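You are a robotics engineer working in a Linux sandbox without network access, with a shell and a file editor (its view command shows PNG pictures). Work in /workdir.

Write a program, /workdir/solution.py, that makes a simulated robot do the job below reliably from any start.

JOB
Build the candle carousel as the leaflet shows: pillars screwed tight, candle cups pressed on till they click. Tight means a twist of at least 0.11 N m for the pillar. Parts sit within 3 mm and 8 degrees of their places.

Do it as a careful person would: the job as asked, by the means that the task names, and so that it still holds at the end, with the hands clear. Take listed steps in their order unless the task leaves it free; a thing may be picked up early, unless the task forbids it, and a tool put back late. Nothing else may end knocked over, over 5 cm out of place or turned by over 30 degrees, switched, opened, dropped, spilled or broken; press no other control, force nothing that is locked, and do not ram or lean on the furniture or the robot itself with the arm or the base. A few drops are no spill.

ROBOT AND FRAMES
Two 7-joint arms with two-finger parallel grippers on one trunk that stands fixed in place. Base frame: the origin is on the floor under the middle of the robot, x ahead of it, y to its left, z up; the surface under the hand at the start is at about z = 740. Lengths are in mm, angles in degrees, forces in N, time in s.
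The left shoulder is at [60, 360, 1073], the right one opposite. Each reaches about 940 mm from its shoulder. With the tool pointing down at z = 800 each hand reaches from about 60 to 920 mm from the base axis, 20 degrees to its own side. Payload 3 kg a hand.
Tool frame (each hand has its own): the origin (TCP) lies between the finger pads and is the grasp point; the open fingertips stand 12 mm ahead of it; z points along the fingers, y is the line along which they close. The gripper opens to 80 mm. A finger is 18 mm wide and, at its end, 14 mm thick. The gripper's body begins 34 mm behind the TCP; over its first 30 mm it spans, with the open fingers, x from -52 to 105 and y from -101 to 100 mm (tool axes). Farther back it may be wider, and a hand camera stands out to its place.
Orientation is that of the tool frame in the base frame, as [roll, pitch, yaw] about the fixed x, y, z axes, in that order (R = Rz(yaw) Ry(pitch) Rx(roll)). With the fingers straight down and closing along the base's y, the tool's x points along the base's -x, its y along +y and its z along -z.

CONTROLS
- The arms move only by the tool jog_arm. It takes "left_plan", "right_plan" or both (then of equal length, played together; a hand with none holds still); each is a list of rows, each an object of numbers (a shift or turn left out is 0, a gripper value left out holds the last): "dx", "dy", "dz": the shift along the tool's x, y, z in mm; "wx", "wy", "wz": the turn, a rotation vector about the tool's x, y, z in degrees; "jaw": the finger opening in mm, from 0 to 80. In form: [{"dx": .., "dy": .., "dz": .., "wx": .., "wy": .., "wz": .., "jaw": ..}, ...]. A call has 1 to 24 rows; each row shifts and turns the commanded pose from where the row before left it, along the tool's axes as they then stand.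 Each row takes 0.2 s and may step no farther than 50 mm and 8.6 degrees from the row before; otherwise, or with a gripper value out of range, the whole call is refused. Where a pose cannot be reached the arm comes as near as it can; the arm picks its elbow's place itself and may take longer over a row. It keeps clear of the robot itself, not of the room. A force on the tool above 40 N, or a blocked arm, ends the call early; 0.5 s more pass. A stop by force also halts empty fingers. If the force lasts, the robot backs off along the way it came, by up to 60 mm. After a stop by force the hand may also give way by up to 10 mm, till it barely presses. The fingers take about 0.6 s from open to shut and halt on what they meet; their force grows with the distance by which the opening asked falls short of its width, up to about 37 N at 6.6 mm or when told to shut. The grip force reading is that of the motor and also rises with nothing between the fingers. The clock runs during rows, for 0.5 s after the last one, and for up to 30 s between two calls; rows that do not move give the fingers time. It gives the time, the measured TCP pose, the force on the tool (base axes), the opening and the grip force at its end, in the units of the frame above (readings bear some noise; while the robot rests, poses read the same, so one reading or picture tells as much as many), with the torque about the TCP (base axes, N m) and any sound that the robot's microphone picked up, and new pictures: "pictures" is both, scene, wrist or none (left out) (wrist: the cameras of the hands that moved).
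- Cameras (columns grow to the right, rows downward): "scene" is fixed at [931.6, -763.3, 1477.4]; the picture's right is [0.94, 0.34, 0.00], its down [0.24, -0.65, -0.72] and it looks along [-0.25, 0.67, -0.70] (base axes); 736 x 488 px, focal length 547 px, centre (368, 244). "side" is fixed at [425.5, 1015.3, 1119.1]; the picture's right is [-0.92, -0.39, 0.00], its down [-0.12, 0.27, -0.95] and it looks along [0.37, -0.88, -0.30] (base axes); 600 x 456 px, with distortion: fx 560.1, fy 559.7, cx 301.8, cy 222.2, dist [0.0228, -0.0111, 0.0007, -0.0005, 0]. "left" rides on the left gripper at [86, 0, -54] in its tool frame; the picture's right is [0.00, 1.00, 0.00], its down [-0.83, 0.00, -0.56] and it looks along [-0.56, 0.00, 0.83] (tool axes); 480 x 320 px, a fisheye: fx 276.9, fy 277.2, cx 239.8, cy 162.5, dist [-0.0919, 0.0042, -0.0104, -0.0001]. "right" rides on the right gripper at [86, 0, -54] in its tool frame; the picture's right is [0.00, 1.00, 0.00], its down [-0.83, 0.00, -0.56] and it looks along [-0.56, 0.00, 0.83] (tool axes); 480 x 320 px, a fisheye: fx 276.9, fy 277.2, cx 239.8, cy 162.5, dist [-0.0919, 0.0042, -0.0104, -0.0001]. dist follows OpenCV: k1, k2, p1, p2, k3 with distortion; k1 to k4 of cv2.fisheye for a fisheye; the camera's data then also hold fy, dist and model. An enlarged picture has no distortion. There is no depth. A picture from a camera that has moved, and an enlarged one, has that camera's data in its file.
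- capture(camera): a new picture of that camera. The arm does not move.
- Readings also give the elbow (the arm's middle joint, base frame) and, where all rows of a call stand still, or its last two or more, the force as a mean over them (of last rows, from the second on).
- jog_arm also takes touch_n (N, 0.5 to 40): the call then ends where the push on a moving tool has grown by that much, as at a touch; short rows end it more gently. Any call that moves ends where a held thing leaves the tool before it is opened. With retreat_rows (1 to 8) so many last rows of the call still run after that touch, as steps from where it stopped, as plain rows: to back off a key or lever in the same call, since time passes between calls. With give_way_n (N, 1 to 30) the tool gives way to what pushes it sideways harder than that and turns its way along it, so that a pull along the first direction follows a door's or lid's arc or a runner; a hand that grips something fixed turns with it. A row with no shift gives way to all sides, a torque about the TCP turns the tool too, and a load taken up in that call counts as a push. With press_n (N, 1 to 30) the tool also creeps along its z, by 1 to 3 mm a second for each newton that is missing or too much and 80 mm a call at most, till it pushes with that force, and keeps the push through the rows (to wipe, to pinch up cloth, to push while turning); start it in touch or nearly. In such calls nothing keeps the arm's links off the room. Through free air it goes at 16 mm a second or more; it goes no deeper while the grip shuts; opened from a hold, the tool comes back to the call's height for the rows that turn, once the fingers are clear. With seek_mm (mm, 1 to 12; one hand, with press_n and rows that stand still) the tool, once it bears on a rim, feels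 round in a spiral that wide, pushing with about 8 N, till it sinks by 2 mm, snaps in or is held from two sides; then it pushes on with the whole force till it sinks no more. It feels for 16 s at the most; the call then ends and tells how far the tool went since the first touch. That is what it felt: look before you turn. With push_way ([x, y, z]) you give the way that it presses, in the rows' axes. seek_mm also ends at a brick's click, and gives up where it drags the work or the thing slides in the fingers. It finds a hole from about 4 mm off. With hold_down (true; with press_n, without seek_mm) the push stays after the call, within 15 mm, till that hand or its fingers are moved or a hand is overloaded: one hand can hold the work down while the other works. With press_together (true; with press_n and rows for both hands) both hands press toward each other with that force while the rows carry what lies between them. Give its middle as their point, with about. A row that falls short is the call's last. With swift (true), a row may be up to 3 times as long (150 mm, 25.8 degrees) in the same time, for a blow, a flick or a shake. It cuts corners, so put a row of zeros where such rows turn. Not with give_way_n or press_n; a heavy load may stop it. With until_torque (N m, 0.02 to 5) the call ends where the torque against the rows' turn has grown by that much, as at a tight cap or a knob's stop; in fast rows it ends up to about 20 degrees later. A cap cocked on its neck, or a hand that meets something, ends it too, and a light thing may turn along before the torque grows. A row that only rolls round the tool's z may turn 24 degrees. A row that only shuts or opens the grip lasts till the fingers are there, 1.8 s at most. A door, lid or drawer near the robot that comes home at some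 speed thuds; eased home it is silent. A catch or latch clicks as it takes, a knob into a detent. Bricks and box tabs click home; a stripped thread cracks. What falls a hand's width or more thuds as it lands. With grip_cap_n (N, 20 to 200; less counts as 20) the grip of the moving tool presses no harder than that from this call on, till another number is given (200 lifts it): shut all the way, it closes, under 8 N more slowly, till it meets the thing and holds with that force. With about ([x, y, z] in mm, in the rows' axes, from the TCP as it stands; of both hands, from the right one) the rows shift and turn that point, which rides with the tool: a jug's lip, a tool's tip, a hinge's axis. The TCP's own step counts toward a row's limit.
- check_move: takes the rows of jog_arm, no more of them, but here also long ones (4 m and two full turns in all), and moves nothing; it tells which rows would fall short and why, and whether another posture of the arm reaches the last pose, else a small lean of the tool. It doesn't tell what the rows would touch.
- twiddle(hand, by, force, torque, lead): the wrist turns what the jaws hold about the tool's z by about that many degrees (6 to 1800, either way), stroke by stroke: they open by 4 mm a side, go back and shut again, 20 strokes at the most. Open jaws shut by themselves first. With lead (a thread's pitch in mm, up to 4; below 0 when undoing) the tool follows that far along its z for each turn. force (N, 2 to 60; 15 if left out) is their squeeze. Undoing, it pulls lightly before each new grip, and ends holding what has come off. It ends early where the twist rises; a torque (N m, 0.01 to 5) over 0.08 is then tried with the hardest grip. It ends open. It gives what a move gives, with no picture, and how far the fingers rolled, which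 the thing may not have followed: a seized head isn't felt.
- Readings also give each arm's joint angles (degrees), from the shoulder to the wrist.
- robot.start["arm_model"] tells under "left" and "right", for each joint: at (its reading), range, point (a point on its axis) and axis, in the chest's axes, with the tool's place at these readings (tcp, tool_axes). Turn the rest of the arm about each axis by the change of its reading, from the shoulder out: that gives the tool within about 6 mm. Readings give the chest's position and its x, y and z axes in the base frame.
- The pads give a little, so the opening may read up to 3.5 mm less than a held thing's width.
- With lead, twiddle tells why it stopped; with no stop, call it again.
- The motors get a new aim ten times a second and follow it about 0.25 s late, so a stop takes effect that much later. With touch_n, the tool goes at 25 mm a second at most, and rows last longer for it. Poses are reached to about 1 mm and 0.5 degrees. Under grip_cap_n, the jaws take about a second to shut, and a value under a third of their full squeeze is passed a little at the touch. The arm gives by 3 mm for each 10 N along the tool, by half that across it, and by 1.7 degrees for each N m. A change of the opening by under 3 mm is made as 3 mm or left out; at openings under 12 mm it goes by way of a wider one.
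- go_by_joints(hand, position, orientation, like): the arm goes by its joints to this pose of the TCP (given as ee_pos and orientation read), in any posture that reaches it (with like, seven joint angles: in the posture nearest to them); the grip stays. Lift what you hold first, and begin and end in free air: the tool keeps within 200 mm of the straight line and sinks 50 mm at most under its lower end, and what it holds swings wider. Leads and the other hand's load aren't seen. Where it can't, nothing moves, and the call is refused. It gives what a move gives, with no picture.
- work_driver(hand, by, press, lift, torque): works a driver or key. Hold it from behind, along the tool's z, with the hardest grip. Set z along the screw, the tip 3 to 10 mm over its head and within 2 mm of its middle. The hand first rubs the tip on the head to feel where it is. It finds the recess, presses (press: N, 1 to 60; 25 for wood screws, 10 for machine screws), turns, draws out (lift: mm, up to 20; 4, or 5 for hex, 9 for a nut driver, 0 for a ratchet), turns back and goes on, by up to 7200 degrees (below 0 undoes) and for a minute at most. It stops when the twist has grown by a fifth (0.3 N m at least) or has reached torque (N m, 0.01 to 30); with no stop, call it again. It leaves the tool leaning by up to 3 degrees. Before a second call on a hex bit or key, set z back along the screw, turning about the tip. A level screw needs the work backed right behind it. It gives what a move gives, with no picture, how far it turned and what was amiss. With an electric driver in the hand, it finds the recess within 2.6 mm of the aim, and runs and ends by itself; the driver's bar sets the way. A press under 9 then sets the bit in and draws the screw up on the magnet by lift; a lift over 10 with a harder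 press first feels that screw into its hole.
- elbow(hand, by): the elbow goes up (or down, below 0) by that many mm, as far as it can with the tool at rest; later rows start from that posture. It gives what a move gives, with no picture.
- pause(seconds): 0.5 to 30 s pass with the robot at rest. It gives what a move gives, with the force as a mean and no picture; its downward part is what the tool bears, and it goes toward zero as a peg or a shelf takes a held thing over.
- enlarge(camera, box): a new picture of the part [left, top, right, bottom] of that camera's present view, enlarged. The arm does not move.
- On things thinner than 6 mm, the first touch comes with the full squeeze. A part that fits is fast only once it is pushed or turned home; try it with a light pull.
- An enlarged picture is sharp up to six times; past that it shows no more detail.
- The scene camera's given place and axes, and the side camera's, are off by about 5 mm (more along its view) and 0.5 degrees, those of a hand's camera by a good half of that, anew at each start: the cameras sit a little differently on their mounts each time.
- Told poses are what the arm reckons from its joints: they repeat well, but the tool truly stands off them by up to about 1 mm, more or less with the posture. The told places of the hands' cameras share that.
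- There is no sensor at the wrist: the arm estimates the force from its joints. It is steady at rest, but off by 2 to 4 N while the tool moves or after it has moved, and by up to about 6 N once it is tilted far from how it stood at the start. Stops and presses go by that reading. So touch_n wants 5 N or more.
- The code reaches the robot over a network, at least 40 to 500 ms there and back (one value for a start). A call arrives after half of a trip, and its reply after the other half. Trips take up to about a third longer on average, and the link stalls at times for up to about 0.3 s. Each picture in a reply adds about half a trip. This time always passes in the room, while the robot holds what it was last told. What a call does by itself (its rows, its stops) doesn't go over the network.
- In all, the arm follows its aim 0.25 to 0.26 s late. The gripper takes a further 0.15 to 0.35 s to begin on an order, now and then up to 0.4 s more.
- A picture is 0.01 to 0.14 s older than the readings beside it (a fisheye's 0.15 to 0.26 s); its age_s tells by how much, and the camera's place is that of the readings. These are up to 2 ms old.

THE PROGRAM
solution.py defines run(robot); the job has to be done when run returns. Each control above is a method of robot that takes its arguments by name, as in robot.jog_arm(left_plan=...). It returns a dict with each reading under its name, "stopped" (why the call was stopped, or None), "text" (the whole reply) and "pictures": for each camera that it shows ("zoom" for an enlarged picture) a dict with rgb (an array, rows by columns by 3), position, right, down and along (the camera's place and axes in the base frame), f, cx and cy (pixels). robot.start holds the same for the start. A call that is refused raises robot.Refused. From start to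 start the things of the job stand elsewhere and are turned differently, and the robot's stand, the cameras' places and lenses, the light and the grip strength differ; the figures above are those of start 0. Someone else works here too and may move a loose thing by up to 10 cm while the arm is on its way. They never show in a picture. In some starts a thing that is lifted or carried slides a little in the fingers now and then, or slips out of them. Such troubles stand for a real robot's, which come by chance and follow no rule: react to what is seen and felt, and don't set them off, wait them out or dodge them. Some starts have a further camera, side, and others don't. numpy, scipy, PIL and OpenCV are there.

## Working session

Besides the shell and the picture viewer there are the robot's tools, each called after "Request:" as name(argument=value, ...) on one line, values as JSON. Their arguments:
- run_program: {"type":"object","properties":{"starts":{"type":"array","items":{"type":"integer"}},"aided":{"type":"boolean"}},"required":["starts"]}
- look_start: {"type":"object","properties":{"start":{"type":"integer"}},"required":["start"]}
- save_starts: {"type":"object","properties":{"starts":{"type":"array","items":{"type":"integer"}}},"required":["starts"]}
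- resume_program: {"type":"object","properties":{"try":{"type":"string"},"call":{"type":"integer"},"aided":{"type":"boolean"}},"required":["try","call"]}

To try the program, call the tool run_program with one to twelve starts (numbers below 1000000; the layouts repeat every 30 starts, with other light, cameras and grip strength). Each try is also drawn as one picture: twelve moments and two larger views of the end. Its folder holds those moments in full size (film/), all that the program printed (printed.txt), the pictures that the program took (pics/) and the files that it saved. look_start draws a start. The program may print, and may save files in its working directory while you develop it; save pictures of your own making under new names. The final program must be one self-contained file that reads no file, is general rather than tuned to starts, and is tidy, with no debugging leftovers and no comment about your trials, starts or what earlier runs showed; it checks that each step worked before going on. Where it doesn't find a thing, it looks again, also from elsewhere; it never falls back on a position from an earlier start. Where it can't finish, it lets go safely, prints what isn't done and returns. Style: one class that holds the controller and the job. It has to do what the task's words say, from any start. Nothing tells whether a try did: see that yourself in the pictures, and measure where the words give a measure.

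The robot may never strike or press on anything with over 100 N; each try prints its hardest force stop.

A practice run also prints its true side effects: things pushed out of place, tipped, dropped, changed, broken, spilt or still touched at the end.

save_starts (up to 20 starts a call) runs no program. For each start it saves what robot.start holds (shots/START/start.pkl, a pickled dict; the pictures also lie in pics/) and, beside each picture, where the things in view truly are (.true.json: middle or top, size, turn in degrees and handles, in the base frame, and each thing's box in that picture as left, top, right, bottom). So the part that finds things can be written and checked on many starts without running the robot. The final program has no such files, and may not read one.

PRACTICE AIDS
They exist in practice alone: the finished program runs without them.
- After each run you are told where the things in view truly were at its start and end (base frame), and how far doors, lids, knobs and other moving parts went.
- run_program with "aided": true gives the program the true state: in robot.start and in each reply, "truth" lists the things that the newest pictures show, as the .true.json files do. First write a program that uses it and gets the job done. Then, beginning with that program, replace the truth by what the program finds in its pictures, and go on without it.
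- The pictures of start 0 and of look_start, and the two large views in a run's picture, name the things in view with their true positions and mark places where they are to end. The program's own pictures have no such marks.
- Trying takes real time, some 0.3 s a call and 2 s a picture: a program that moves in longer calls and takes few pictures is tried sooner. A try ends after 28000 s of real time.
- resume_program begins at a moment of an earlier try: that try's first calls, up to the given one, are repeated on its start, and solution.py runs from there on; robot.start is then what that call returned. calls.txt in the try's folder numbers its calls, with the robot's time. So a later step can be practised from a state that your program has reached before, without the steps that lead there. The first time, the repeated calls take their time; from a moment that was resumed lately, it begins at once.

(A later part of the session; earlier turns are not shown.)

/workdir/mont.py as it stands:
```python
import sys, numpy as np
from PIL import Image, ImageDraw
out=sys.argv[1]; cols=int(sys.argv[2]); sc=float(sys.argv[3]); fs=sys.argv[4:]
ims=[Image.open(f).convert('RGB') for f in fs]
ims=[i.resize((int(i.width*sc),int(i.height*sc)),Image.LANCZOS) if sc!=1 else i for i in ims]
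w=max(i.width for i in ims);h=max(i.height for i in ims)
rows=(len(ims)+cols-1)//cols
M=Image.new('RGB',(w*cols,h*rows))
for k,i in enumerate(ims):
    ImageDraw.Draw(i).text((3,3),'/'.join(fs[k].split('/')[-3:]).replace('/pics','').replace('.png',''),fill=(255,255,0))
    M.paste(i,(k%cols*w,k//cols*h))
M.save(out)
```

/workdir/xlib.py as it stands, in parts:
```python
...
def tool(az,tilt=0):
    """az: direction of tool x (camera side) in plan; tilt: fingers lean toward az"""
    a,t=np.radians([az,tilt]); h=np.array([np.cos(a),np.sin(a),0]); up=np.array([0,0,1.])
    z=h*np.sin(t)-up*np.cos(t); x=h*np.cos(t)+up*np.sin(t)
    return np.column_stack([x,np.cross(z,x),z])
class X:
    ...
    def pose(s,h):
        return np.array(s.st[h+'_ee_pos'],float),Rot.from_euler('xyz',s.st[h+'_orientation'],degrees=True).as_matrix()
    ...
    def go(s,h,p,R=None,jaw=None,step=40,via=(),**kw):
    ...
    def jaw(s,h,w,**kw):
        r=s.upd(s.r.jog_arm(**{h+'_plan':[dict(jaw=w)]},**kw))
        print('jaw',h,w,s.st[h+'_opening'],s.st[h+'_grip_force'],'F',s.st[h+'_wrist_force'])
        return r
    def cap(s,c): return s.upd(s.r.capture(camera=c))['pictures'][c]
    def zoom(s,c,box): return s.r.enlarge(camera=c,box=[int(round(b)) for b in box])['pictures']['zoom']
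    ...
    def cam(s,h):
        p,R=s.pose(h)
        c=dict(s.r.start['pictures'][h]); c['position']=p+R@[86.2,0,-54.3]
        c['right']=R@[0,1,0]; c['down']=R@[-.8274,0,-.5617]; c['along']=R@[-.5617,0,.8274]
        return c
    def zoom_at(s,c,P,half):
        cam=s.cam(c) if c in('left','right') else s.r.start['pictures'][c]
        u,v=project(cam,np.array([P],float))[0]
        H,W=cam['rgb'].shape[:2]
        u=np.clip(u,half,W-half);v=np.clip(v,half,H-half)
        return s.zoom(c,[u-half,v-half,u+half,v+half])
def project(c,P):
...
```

View /tmp/a.png

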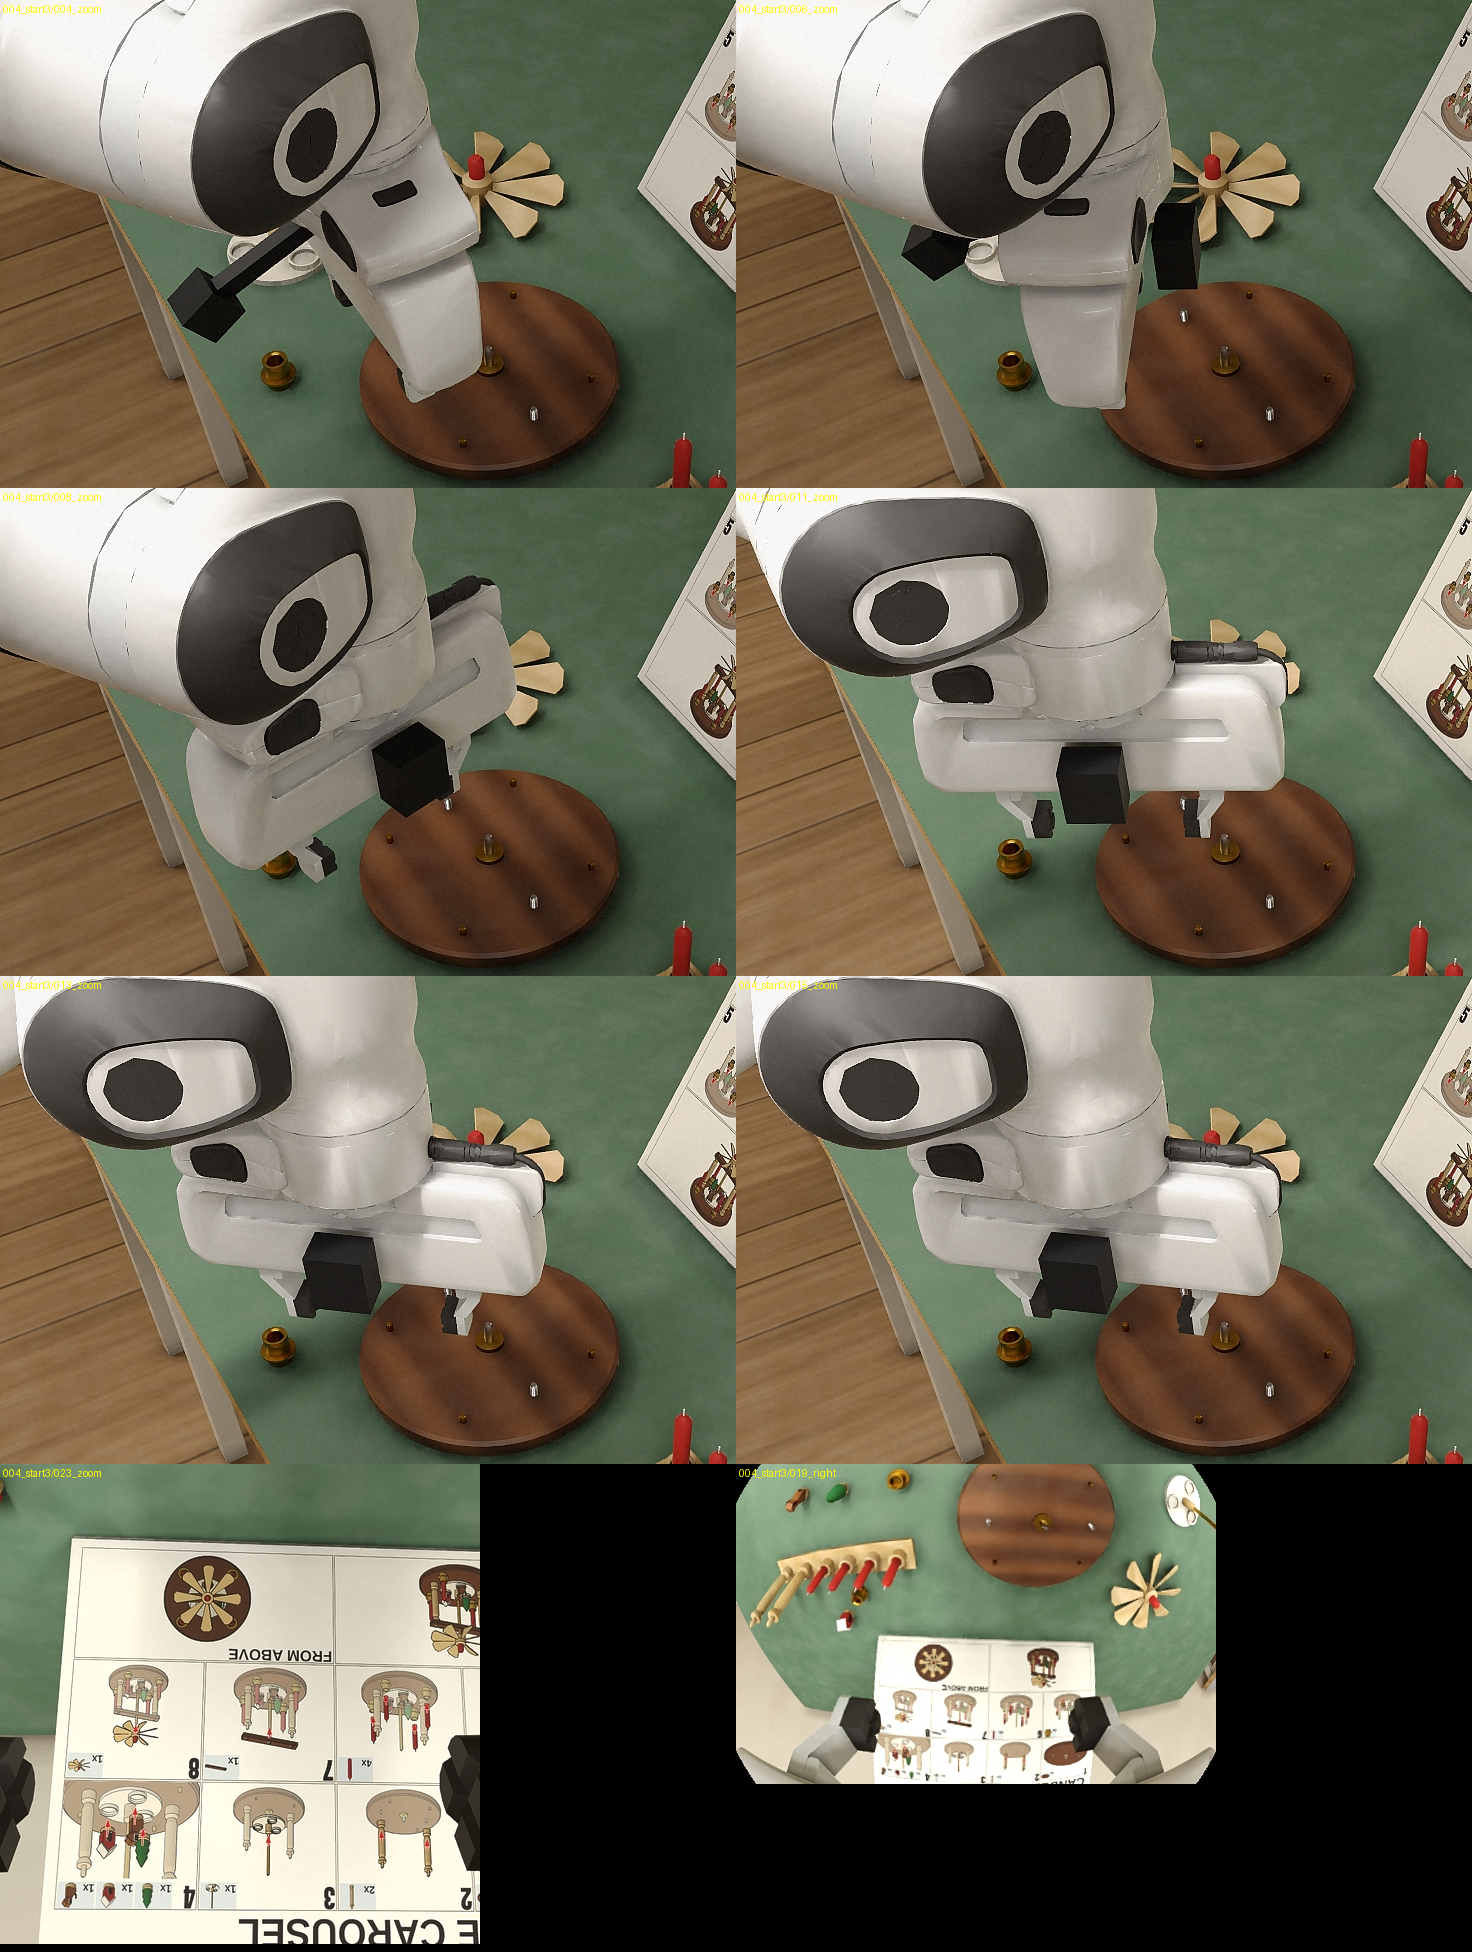

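View /workdir/runs/004_start3/film.png

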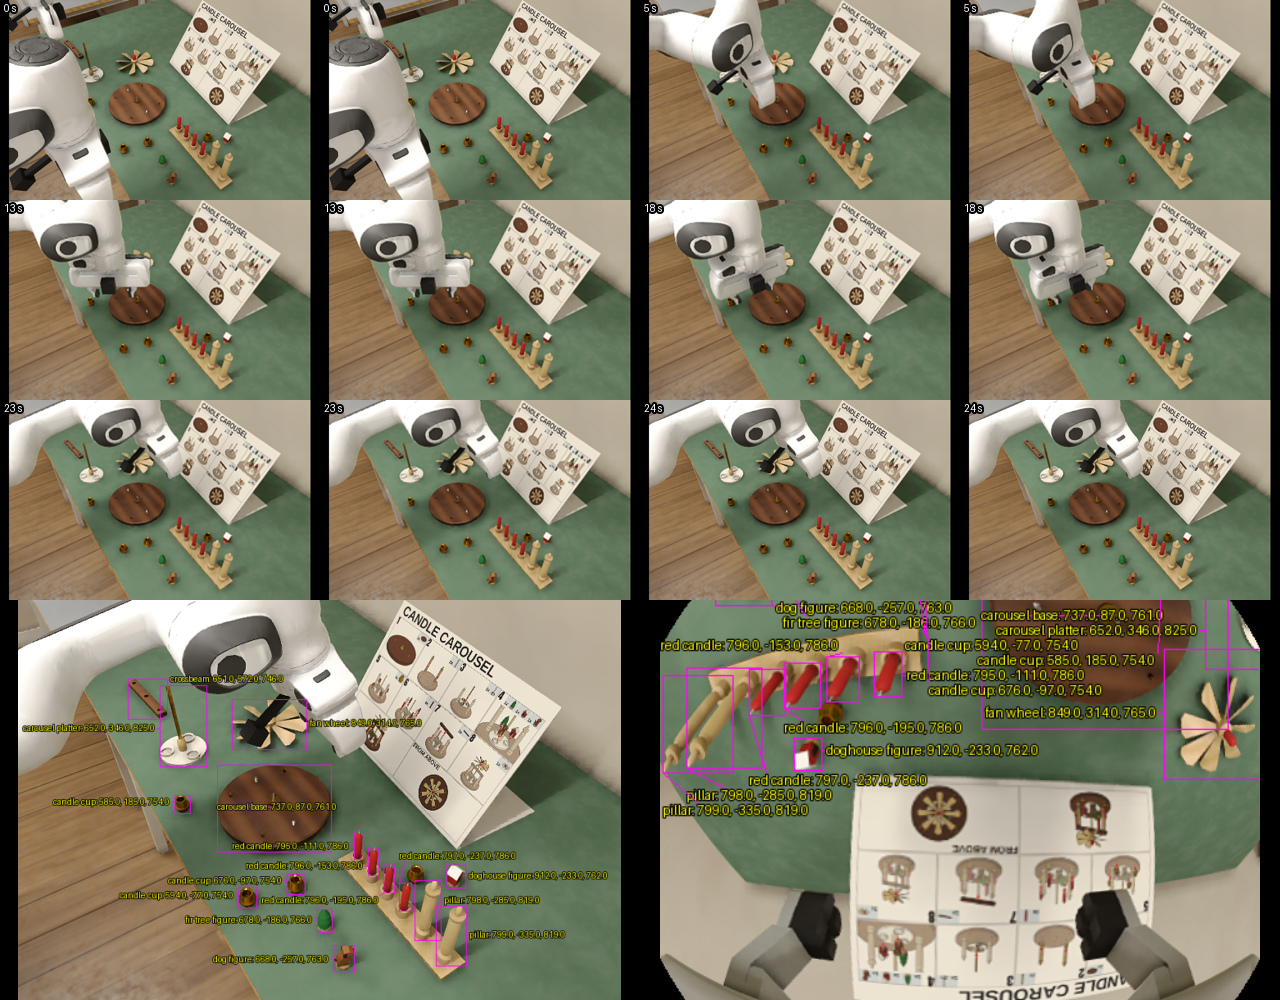

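```bash
cd /workdir; cat > e1.py <<'E'
def run(robot):
    x=X(robot); x.truth=robot.start['truth']
    x.go('left',[450,500,1100],tool(180))
    x.go('right',[800,-80,1040],tool(180,-15))
    c=x.cap('right')
    for u,v,h in ((180,285,35),(195,185,28),(300,190,32),(180,230,30),(225,230,30),(270,230,30),(315,230,30)):
        x.zoom('right',[u-h,v-h,u+h,v+h])
    # hand seen from the other hand
    x.go('right',[600,-220,1000],tool(180))
    x.go('right',[600,-220,900],tool(180))
    x.go('left',[560,220,1000],tool(270,0))
    x.go('left',[600,120,930],tool(270,80))
    x.cap('left')
    x.zoom_at('left',[600,-220,980],130)
    x.zoom_at('left',[600,-220,925],65)
    x.go('right',[600,-220,900],tool(270))
    x.zoom_at('left',[600,-220,980],130)
    x.jaw('right',20)
    x.zoom_at('left',[600,-220,925],45)
    x.go('right',[600,-220,900],tool(360))
    x.zoom_at('left',[600,-220,980],130)
E
cat xlib.py e1.py > solution.py
```

```text
(no output)
```

Request:
run_program(starts=[3], aided=true)

```text
start 3: the program ran to its end; ended at 27 s after 23 calls; force stops 0; side effects: none; picture: runs/005_start3/film.png
truly, at the start (base frame, mm): carousel base middle [737.0, 87.0, 761.0], turned -88.0 degrees; carousel platter middle [652.0, 346.0, 825.0], turned 18.0 degrees; dog figure middle [668.0, -257.0, 763.0], turned -21.0 degrees; doghouse figure middle [912.0, -233.0, 762.0], turned -167.0 degrees; fir tree figure middle [678.0, -186.0, 766.0], turned 17.0 degrees; crossbeam middle [651.0, 572.0, 746.0], turned 96.0 degrees; fan wheel middle [849.0, 314.0, 765.0], turned -82.0 degrees; red candle middle [795.0, -111.0, 786.0], turned -89.0 degrees; red candle middle [796.0, -153.0, 786.0], turned -89.0 degrees; red candle middle [796.0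, -195.0, 786.0], turned -89.0 degrees; red candle middle [797.0, -237.0, 786.0], turned -89.0 degrees; pillar middle [798.0, -285.0, 819.0], turned 1.0 degrees; pillar middle [799.0, -335.0, 819.0], turned 1.0 degrees; candle cup middle [594.0, -77.0, 754.0], turned 11.0 degrees; candle cup middle [585.0, 185.0, 754.0], turned -167.0 degrees; candle cup middle [676.0, -97.0, 754.0], turned -66.0 degrees
truly, at the end (base frame, mm): carousel base middle [737.0, 87.0, 761.0], turned -88.0 degrees; carousel platter middle [652.0, 346.0, 825.0], turned 18.0 degrees; dog figure middle [668.0, -257.0, 763.0], turned -21.0 degrees; doghouse figure middle [912.0, -233.0, 762.0], turned -167.0 degrees; fir tree figure middle [678.0, -186.0, 766.0], turned 17.0 degrees; crossbeam middle [651.0, 572.0, 746.0], turned 96.0 degrees; fan wheel middle [849.0, 314.0, 765.0], turned -82.0 degrees; red candle middle [795.0, -111.0, 786.0], turned -89.0 degrees; red candle middle [796.0, -153.0, 786.0], turned -89.0 degrees; red candle middle [796.0, -195.0, 786.0], turned -89.0 degrees; red candle middle [797.0, -237.0, 786.0], turned -89.0 degrees; pillar middle [798.0, -285.0, 819.0], turned 1.0 degrees; pillar middle [799.0, -335.0, 819.0], turned 1.0 degrees; candle cup middle [594.0, -77.0, 754.0], turned 11.0 degrees; candle cup middle [585.0, 185.0, 754.0], turned -167.0 degrees; candle cup middle [676.0, -97.0, 754.0], turned -66.0 degrees
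go left [ 450  500 1100] err [-0.7  0.4  0.2] [-0.2 -0.1 -0.1] F [0.6, -0.5, -0.8] M [0.09, 0.09, 0.19] j [-1.0, -25.8, -17.1, 139.5, -7.8, 65.5, -13.3] t 2.3
go right [ 800  -80 1040] err [ 0.  1. -1.] [-0.   0.2  0. ] F [0.2, 0.2, -1.1] M [-0.08, 0.19, -0.11] j [15.5, 40.4, 9.6, 68.2, -13.7, 58.6, 27.9] t 5.3
go right [ 600 -220 1000] err [-0.9 -0.5  0.6] [ 0.1 -0.3  0.2] F [0.2, 1.8, -1.8] M [-0.17, 0.05, -0.12] j [3.7, 6.0, 11.0, 122.1, -1.4, 51.6, 15.2] t 9.8
go right [ 600 -220  900] err [0.  0.  0.6] [ 0.   0.1 -0.3] F [-0.5, -0.2, 1.3] M [0.02, 0.05, -0.03] j [4.5, 16.0, 10.0, 125.3, -4.3, 39.1, 17.9] t 11.1
go left [ 560  220 1000] err [ 0.5 -0.5  0.7] [ 0.1 -0.2 -0. ] F [-1.4, 0.9, -0.3] M [-0.1, 0.07, 0.03] j [2.7, 0.1, 13.0, 129.5, -0.2, 50.2, 105.8] t 14.2
go left [600 120 930] err [ 0.1  1.  -1.1] [0.1  0.09 0.01] F [0.0, 0.7, 0.3] M [0.17, 0.1, 0.19] j [-10.6, 28.3, 17.6, 120.3, 84.1, 72.0, 33.6] t 17.3
go right [ 600 -220  900] err [0.7 0.  0.5] [-0.3 -0.2  0.4] F [0.9, 2.0, 0.0] M [-0.24, 0.16, 0.11] j [-7.5, 17.1, 22.1, 125.2, -10.5, 39.3, -68.5] t 21.3
jaw right 20 20.5 0.1 F [0.8, 0.7, 0.3]
go right [ 600 -220  900] err [-0.1 -0.3  0.1] [ 0.2  0.2 -0.3] F [-0.9, -0.2, 2.8] M [0.11, -0.1, 0.06] j [-21.1, 19.4, 35.7, 125.0, -17.0, 40.5, -153.6] t 26.8
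```

```bash
cd /workdir; ls runs/005_start3/pics/*.png; Z=(runs/005_start3/pics/*zoom.png); python3 - <<'E'
import glob
from PIL import Image
Z=sorted(glob.glob('/workdir/runs/005_start3/pics/*zoom.png'))
for i,z in enumerate(Z[:7]): Image.open(z).rotate(180).save(f'/tmp/z{i}.png')
E
python3 mont.py /tmp/a.png 3 1.2 /tmp/z[0-5].png; python3 mont.py /tmp/b.png 3 1.2 ${Z[@]:7}
```

```text
runs/005_start3/pics/000_left.png
runs/005_start3/pics/000_right.png
runs/005_start3/pics/000_scene.png
runs/005_start3/pics/000_side.png
runs/005_start3/pics/004_right.png
runs/005_start3/pics/005_zoom.png
runs/005_start3/pics/006_zoom.png
runs/005_start3/pics/007_zoom.png
runs/005_start3/pics/008_zoom.png
runs/005_start3/pics/009_zoom.png
runs/005_start3/pics/010_zoom.png
runs/005_start3/pics/011_zoom.png
runs/005_start3/pics/018_left.png
runs/005_start3/pics/019_zoom.png
runs/005_start3/pics/020_zoom.png
runs/005_start3/pics/022_zoom.png
runs/005_start3/pics/025_zoom.png
runs/005_start3/pics/027_zoom.png
```

View /tmp/a.png

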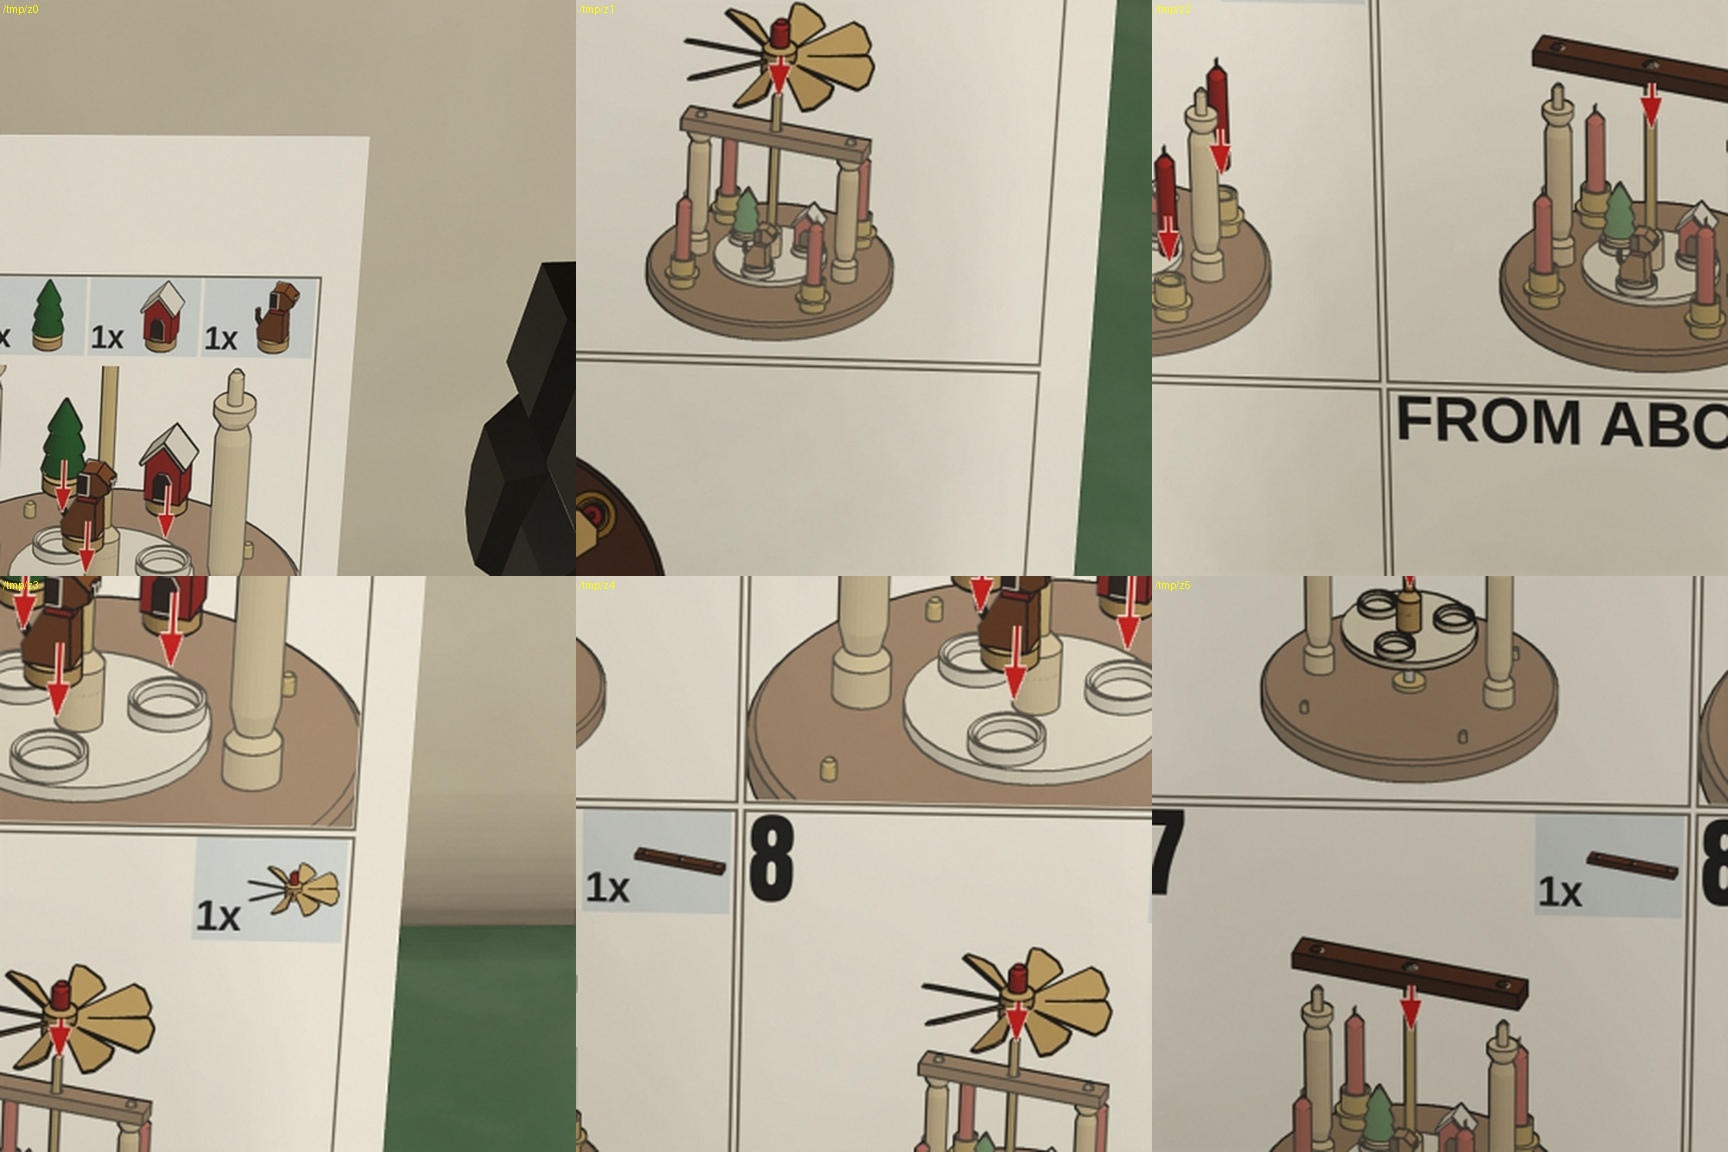

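View /tmp/b.png

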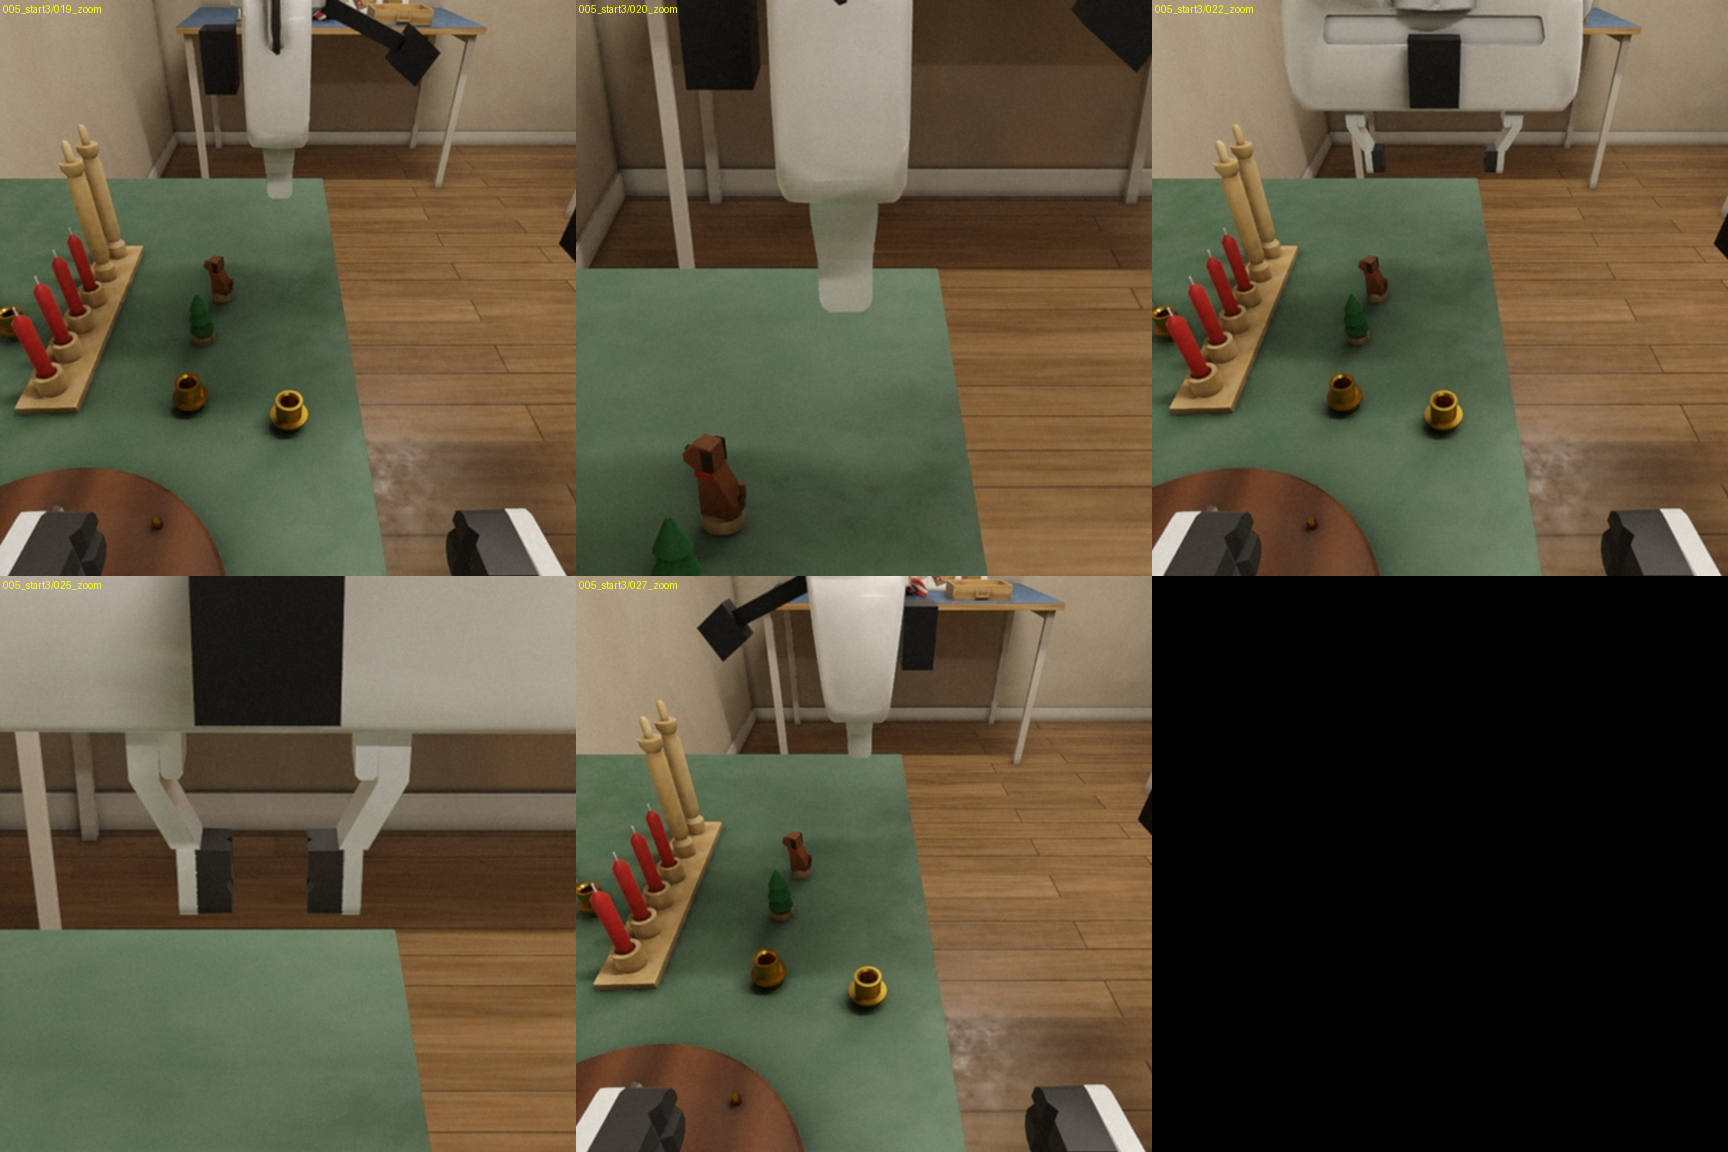

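```bash
cd /workdir; cat > e1.py <<'E'
import pickle
def run(robot):
    x=X(robot); x.truth=robot.start['truth']; S={}
    def shot(name,h,P,half): S[name]=(x.zoom_at(h,P,half),P)
    x.go('right',[470,-150,1000],tool(180,-45))
    x.go('right',[470,-150,800],tool(180,-45))
    shot('cup','right',[594,-77,754],27)
    shot('tree','right',[678,-186,766],30)
    shot('dog','right',[668,-257,766],30)
    shot('candle','right',[795,-111,786],32)
    shot('pillar_lo','right',[798,-285,780],28)
    x.go('right',[560,-330,900],tool(180,-45))
    shot('pillar_hi','right',[798,-285,865],32)
    shot('pillar_all','right',[798,-285,820],75)
    x.go('right',[690,-300,1000],tool(180,0))
    shot('rack_top','right',[797,-237,760],40)
    shot('dog_top','right',[668,-257,766],30)
    shot('house','right',[912,-233,762],27)
    shot('pad','right',x.pose('right')[0]+[0,40,0],50)
    x.go('right',[500,-400,1050],tool(180,0))
    x.go('left',[470,60,1050],tool(180,-45))
    x.go('left',[470,60,800],tool(180,-45))
    shot('pin','left',[737,87,765],27)
    shot('base','left',[737,87,755],95)
    shot('stud','left',[739,17,762],27)
    x.go('left',[470,346,800],tool(180,-45))
    shot('platter_lo','left',[652,346,760],60)
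    shot('platter_hi','left',[652,346,890],40)
    x.go('left',[470,420,790],tool(180,-45))
    shot('fan','left',[849,314,765],55)
    shot('fanhub','left',[849,314,765],27)
    shot('beam_side','left',[651,572,746],60)
    x.go('left',[470,420,1050],tool(180,0))
    x.go('left',[680,346,1050],tool(180,20))
    shot('platter_top','left',[652,346,746],50)
    x.go('left',[680,572,1050],tool(180,20))
    shot('beam_top','left',[651,572,746],75)
    x.go('left',[760,87,1050],tool(180,20))
    shot('base_top','left',[737,87,756],95)
    x.go('left',[680,185,930],tool(180,20))
    shot('cup_top','left',[585,185,756],30)
    pickle.dump(S,open('dims.pkl','wb'))
E
cat xlib.py e1.py > solution.py
cat > rect.py <<'E'
import numpy as np, cv2
from xlib import project
def rect(c,P,w,h,s,top=False,grid=10,ztab=740):
    P=np.array(P,float)
    if top: e1=np.array([0,-1.,0]); e2=np.array([1.,0,0])
    else:
        d=P-c['position']; d[2]=0; d/=np.linalg.norm(d); e1=np.array([d[1],-d[0],0]); e2=np.array([0,0,1.])
    a=(np.arange(int(w*s))/s-w/2); b=(h/2-np.arange(int(h*s))/s)
    Q=P+a[None,:,None]*e1+b[:,None,None]*e2
    uv=project(c,Q.reshape(-1,3)).reshape(len(b),len(a),2).astype(np.float32)-0.5
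    im=cv2.remap(c['rgb'],uv[...,0],uv[...,1],cv2.INTER_CUBIC)
    im=(255*(im/255.)**0.75).astype(np.uint8)
    o=im.copy(); z0=0 if top else P[2]-ztab
    for g in np.arange(-300,300,grid):
        u=int(round((g+w/2)*s)); v=int(round((h/2-(g-z0))*s))
        cv2.line(o,(u,0),(u,len(b)),(0,255,255),1); cv2.line(o,(0,v),(len(a),v),(0,255,255),1)
        cv2.putText(im,str(g),(2,v-2),0,.35,(255,255,255),1);cv2.putText(o,str(g),(2,v-2),0,.35,(255,255,255),1)
    return cv2.addWeighted(im,.75,o,.25,0)
def tile(ims,W):
    rows=[];cur=[];x=0
    for i in ims:
        if x+i.shape[1]>W and cur: rows.append(cur);cur=[];x=0
        cur.append(i);x+=i.shape[1]+4
    rows.append(cur)
    H=sum(max(i.shape[0] for i in r)+4 for r in rows); M=np.zeros((H,W,3),np.uint8);y=0
    for r in rows:
        x=0
        for i in r: M[y:y+i.shape[0],x:x+i.shape[1]]=i[:,:W]; x+=i.shape[1]+4
        y+=max(i.shape[0] for i in r)+4
    return M
def save(f,im): cv2.imwrite(f,im[...,::-1])
E
```

```text
(no output)
```

Request:
run_program(starts=[3], aided=true)

```text
start 3: the program ran to its end; ended at 44 s after 37 calls; force stops 0; side effects: none; picture: runs/006_start3/film.png
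truly, at the start (base frame, mm): carousel base middle [737.0, 87.0, 761.0], turned -88.0 degrees; carousel platter middle [652.0, 346.0, 825.0], turned 18.0 degrees; dog figure middle [668.0, -257.0, 763.0], turned -21.0 degrees; doghouse figure middle [912.0, -233.0, 762.0], turned -167.0 degrees; fir tree figure middle [678.0, -186.0, 766.0], turned 17.0 degrees; crossbeam middle [651.0, 572.0, 746.0], turned 96.0 degrees; fan wheel middle [849.0, 314.0, 765.0], turned -82.0 degrees; red candle middle [795.0, -111.0, 786.0], turned -89.0 degrees; red candle middle [796.0, -153.0, 786.0], turned -89.0 degrees; red candle middle [796.0, -195.0, 786.0], turned -89.0 degrees; red candle middle [797.0, -237.0, 786.0], turned -89.0 degrees; pillar middle [798.0, -285.0, 819.0], turned 1.0 degrees; pillar middle [799.0, -335.0, 819.0], turned 1.0 degrees; candle cup middle [594.0, -77.0, 754.0], turned 11.0 degrees; candle cup middle [585.0, 185.0, 754.0], turned -167.0 degrees; candle cup middle [676.0, -97.0, 754.0], turned -66.0 degrees
truly, at the end (base frame, mm): carousel base middle [737.0, 87.0, 761.0], turned -88.0 degrees; carousel platter middle [652.0, 346.0, 825.0], turned 18.0 degrees; dog figure middle [668.0, -257.0, 763.0], turned -21.0 degrees; doghouse figure middle [912.0, -233.0, 762.0], turned -167.0 degrees; fir tree figure middle [678.0, -186.0, 766.0], turned 17.0 degrees; crossbeam middle [651.0, 572.0, 746.0], turned 96.0 degrees; fan wheel middle [849.0, 314.0, 765.0], turned -82.0 degrees; red candle middle [795.0, -111.0, 786.0], turned -89.0 degrees; red candle middle [796.0, -153.0, 786.0], turned -89.0 degrees; red candle middle [796.0, -195.0, 786.0], turned -89.0 degrees; red candle middle [797.0, -237.0, 786.0], turned -89.0 degrees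; pillar middle [798.0, -285.0, 819.0], turned 1.0 degrees; pillar middle [799.0, -335.0, 819.0], turned 1.0 degrees; candle cup middle [594.0, -77.0, 754.0], turned 11.0 degrees; candle cup middle [585.0, 185.0, 754.0], turned -167.0 degrees; candle cup middle [676.0, -97.0, 754.0], turned -66.0 degrees
go right [ 470 -150 1000] err [ 0.  -1.2  0.3] [ 0.07  0.1  -0.13] F [-0.7, 1.1, 2.1] M [-0.04, 0.23, -0.09] j [-31.4, -31.2, 62.7, 164.2, -15.4, -7.6, 53.4] t 1.9
go right [ 470 -150  800] err [-0.3  0.5 -1.3] [ 0.14 -0.   -0.06] F [-1.4, 1.6, 2.7] M [-0.02, 0.21, 0.04] j [-55.4, -78.9, 119.2, 141.9, 140.8, 23.6, -44.8] t 6.4
go right [ 560 -330  900] err [0.4 0.5 1.9] [-0.14 -0.    0.26] F [-0.5, 2.2, -1.0] M [-0.21, -0.08, -0.38] j [-77.6, -79.6, 99.1, 149.3, 134.3, 50.3, -66.6] t 10.0
go right [ 690 -300 1000] err [-0.1  0.   0.3] [-0.1  0.1 -0.2] F [-0.9, 0.8, 0.0] M [-0.03, -0.02, 0.06] j [-112.1, -69.0, 88.1, 99.4, 68.9, 88.4, -31.3] t 12.7
go right [ 500 -400 1050] err [ 0.2  0.3 -1.4] [ 0.1 -0.3 -0.1] F [0.6, 0.1, -0.1] M [0.12, 0.23, -0.06] j [-91.6, -68.3, 67.9, 134.9, 59.7, 89.2, -50.5] t 16.0
go left [ 470   60 1050] err [ 0.3  0.7 -0.3] [ 0.07 -0.4   0.27] F [1.4, 2.7, 3.4] M [-0.11, 0.48, -0.01] j [-6.6, -19.8, 42.7, 148.1, -54.7, 16.5, 88.1] t 17.9
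go left [470  60 800] err [-3.2 -0.6  0.3] [ 0.14  0.2  -0.16] F [-0.9, 1.4, 3.6] M [-0.03, 0.33, 0.01] j [142.3, -69.4, -109.2, 143.9, -136.9, 79.3, 118.6] t 22.8
go left [470 346 800] err [ 1.2  0.2 -0.5] [ 0.07  0.2  -0.23] F [-1.9, 0.1, 2.1] M [0.0, 0.06, 0.11] j [84.2, -65.8, -115.0, 157.4, -159.1, 47.6, 95.2] t 26.0
go left [470 420 790] err [-0.8  0.2 -1.4] [-0.5   0.1   0.31] F [1.2, 1.2, 1.9] M [-0.09, 0.15, 0.05] j [74.7, -66.4, -118.4, 152.8, -162.3, 36.5, 88.8] t 27.9
go left [ 470  420 1050] err [ 0.  -1.2  0.4] [ 0.1 -0.3 -0.1] F [-0.8, -0.1, 1.4] M [0.1, -0.01, -0.07] j [58.4, -45.6, -59.4, 142.1, -40.8, 70.5, 24.3] t 31.8
go left [ 680  346 1050] err [ 0.7  0.  -0.8] [0.38 0.1  0.06] F [-3.0, 1.2, 1.2] M [-0.12, -0.35, 0.13] j [138.0, -44.3, -116.3, 79.1, -32.4, 99.2, 21.4] t 33.9
go left [ 680  572 1050] err [ 0.4 -0.8 -1. ] [-0.19  0.3  -0.03] F [-1.6, 1.4, -0.4] M [-0.12, -0.12, 0.1] j [128.6, -48.7, -121.4, 66.8, -39.7, 104.6, 0.6] t 36.8
go left [ 760   87 1050] err [-22.6 130.   -0.2] [-0.38 -0.1   0.04] F [-1.9, 0.0, 0.0] M [0.13, -0.24, -0.04] j [163.2, -71.0, -93.3, 43.6, -63.5, 118.6, 31.5] t 41.2
go left [680 185 930] err [ 0.4  0.  -0.2] [ 0.28 -0.3  -0.1 ] F [-0.3, 1.8, -0.4] M [-0.03, 0.1, 0.17] j [146.6, -79.1, -92.2, 78.7, -64.8, 104.0, 46.7] t 43.2
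```

```bash
cd /workdir; ls runs/006_start3 . ; cat > /tmp/v.py <<'E'
import sys; sys.path.insert(0,'/workdir')
import pickle,glob
from rect import *
S=pickle.load(open(glob.glob('/workdir/runs/006_start3/**/dims.pkl',recursive=True)[0],'rb'))
def R(n,w,h,s,**k): return rect(S[n][0],S[n][1],w,h,s,**k)
save('/tmp/a.png',tile([R('cup',40,40,8),R('tree',40,64,8),R('dog',40,64,8),R('pin',40,56,8),R('stud',30,50,8),R('candle',40,100,6),R('pillar_lo',40,90,6),R('pillar_hi',40,80,6),R('platter_hi',30,60,6),R('fanhub',60,64,7),R('platter_lo',110,60,7),R('base',230,60,3)],1600))
save('/tmp/b.png',tile([R('platter_top',120,120,4,top=True),R('base_top',240,240,3,top=True),R('beam_top',190,50,3,top=True),R('cup_top',44,44,6,top=True),S['pad'][0]['rgb'],S['house'][0]['rgb'][::2,::2],S['dog_top'][0]['rgb'][::2,::2],S['rack_top'][0]['rgb']],1600))
E
python3 /tmp/v.py
```

```text
.:
e1.py
mont.py
pics
rect.py
runs
shots
solution.py
start0
xlib.py

runs/006_start3:
calls.txt
dims.pkl
film
film.png
pics
printed.txt
solution.py
```

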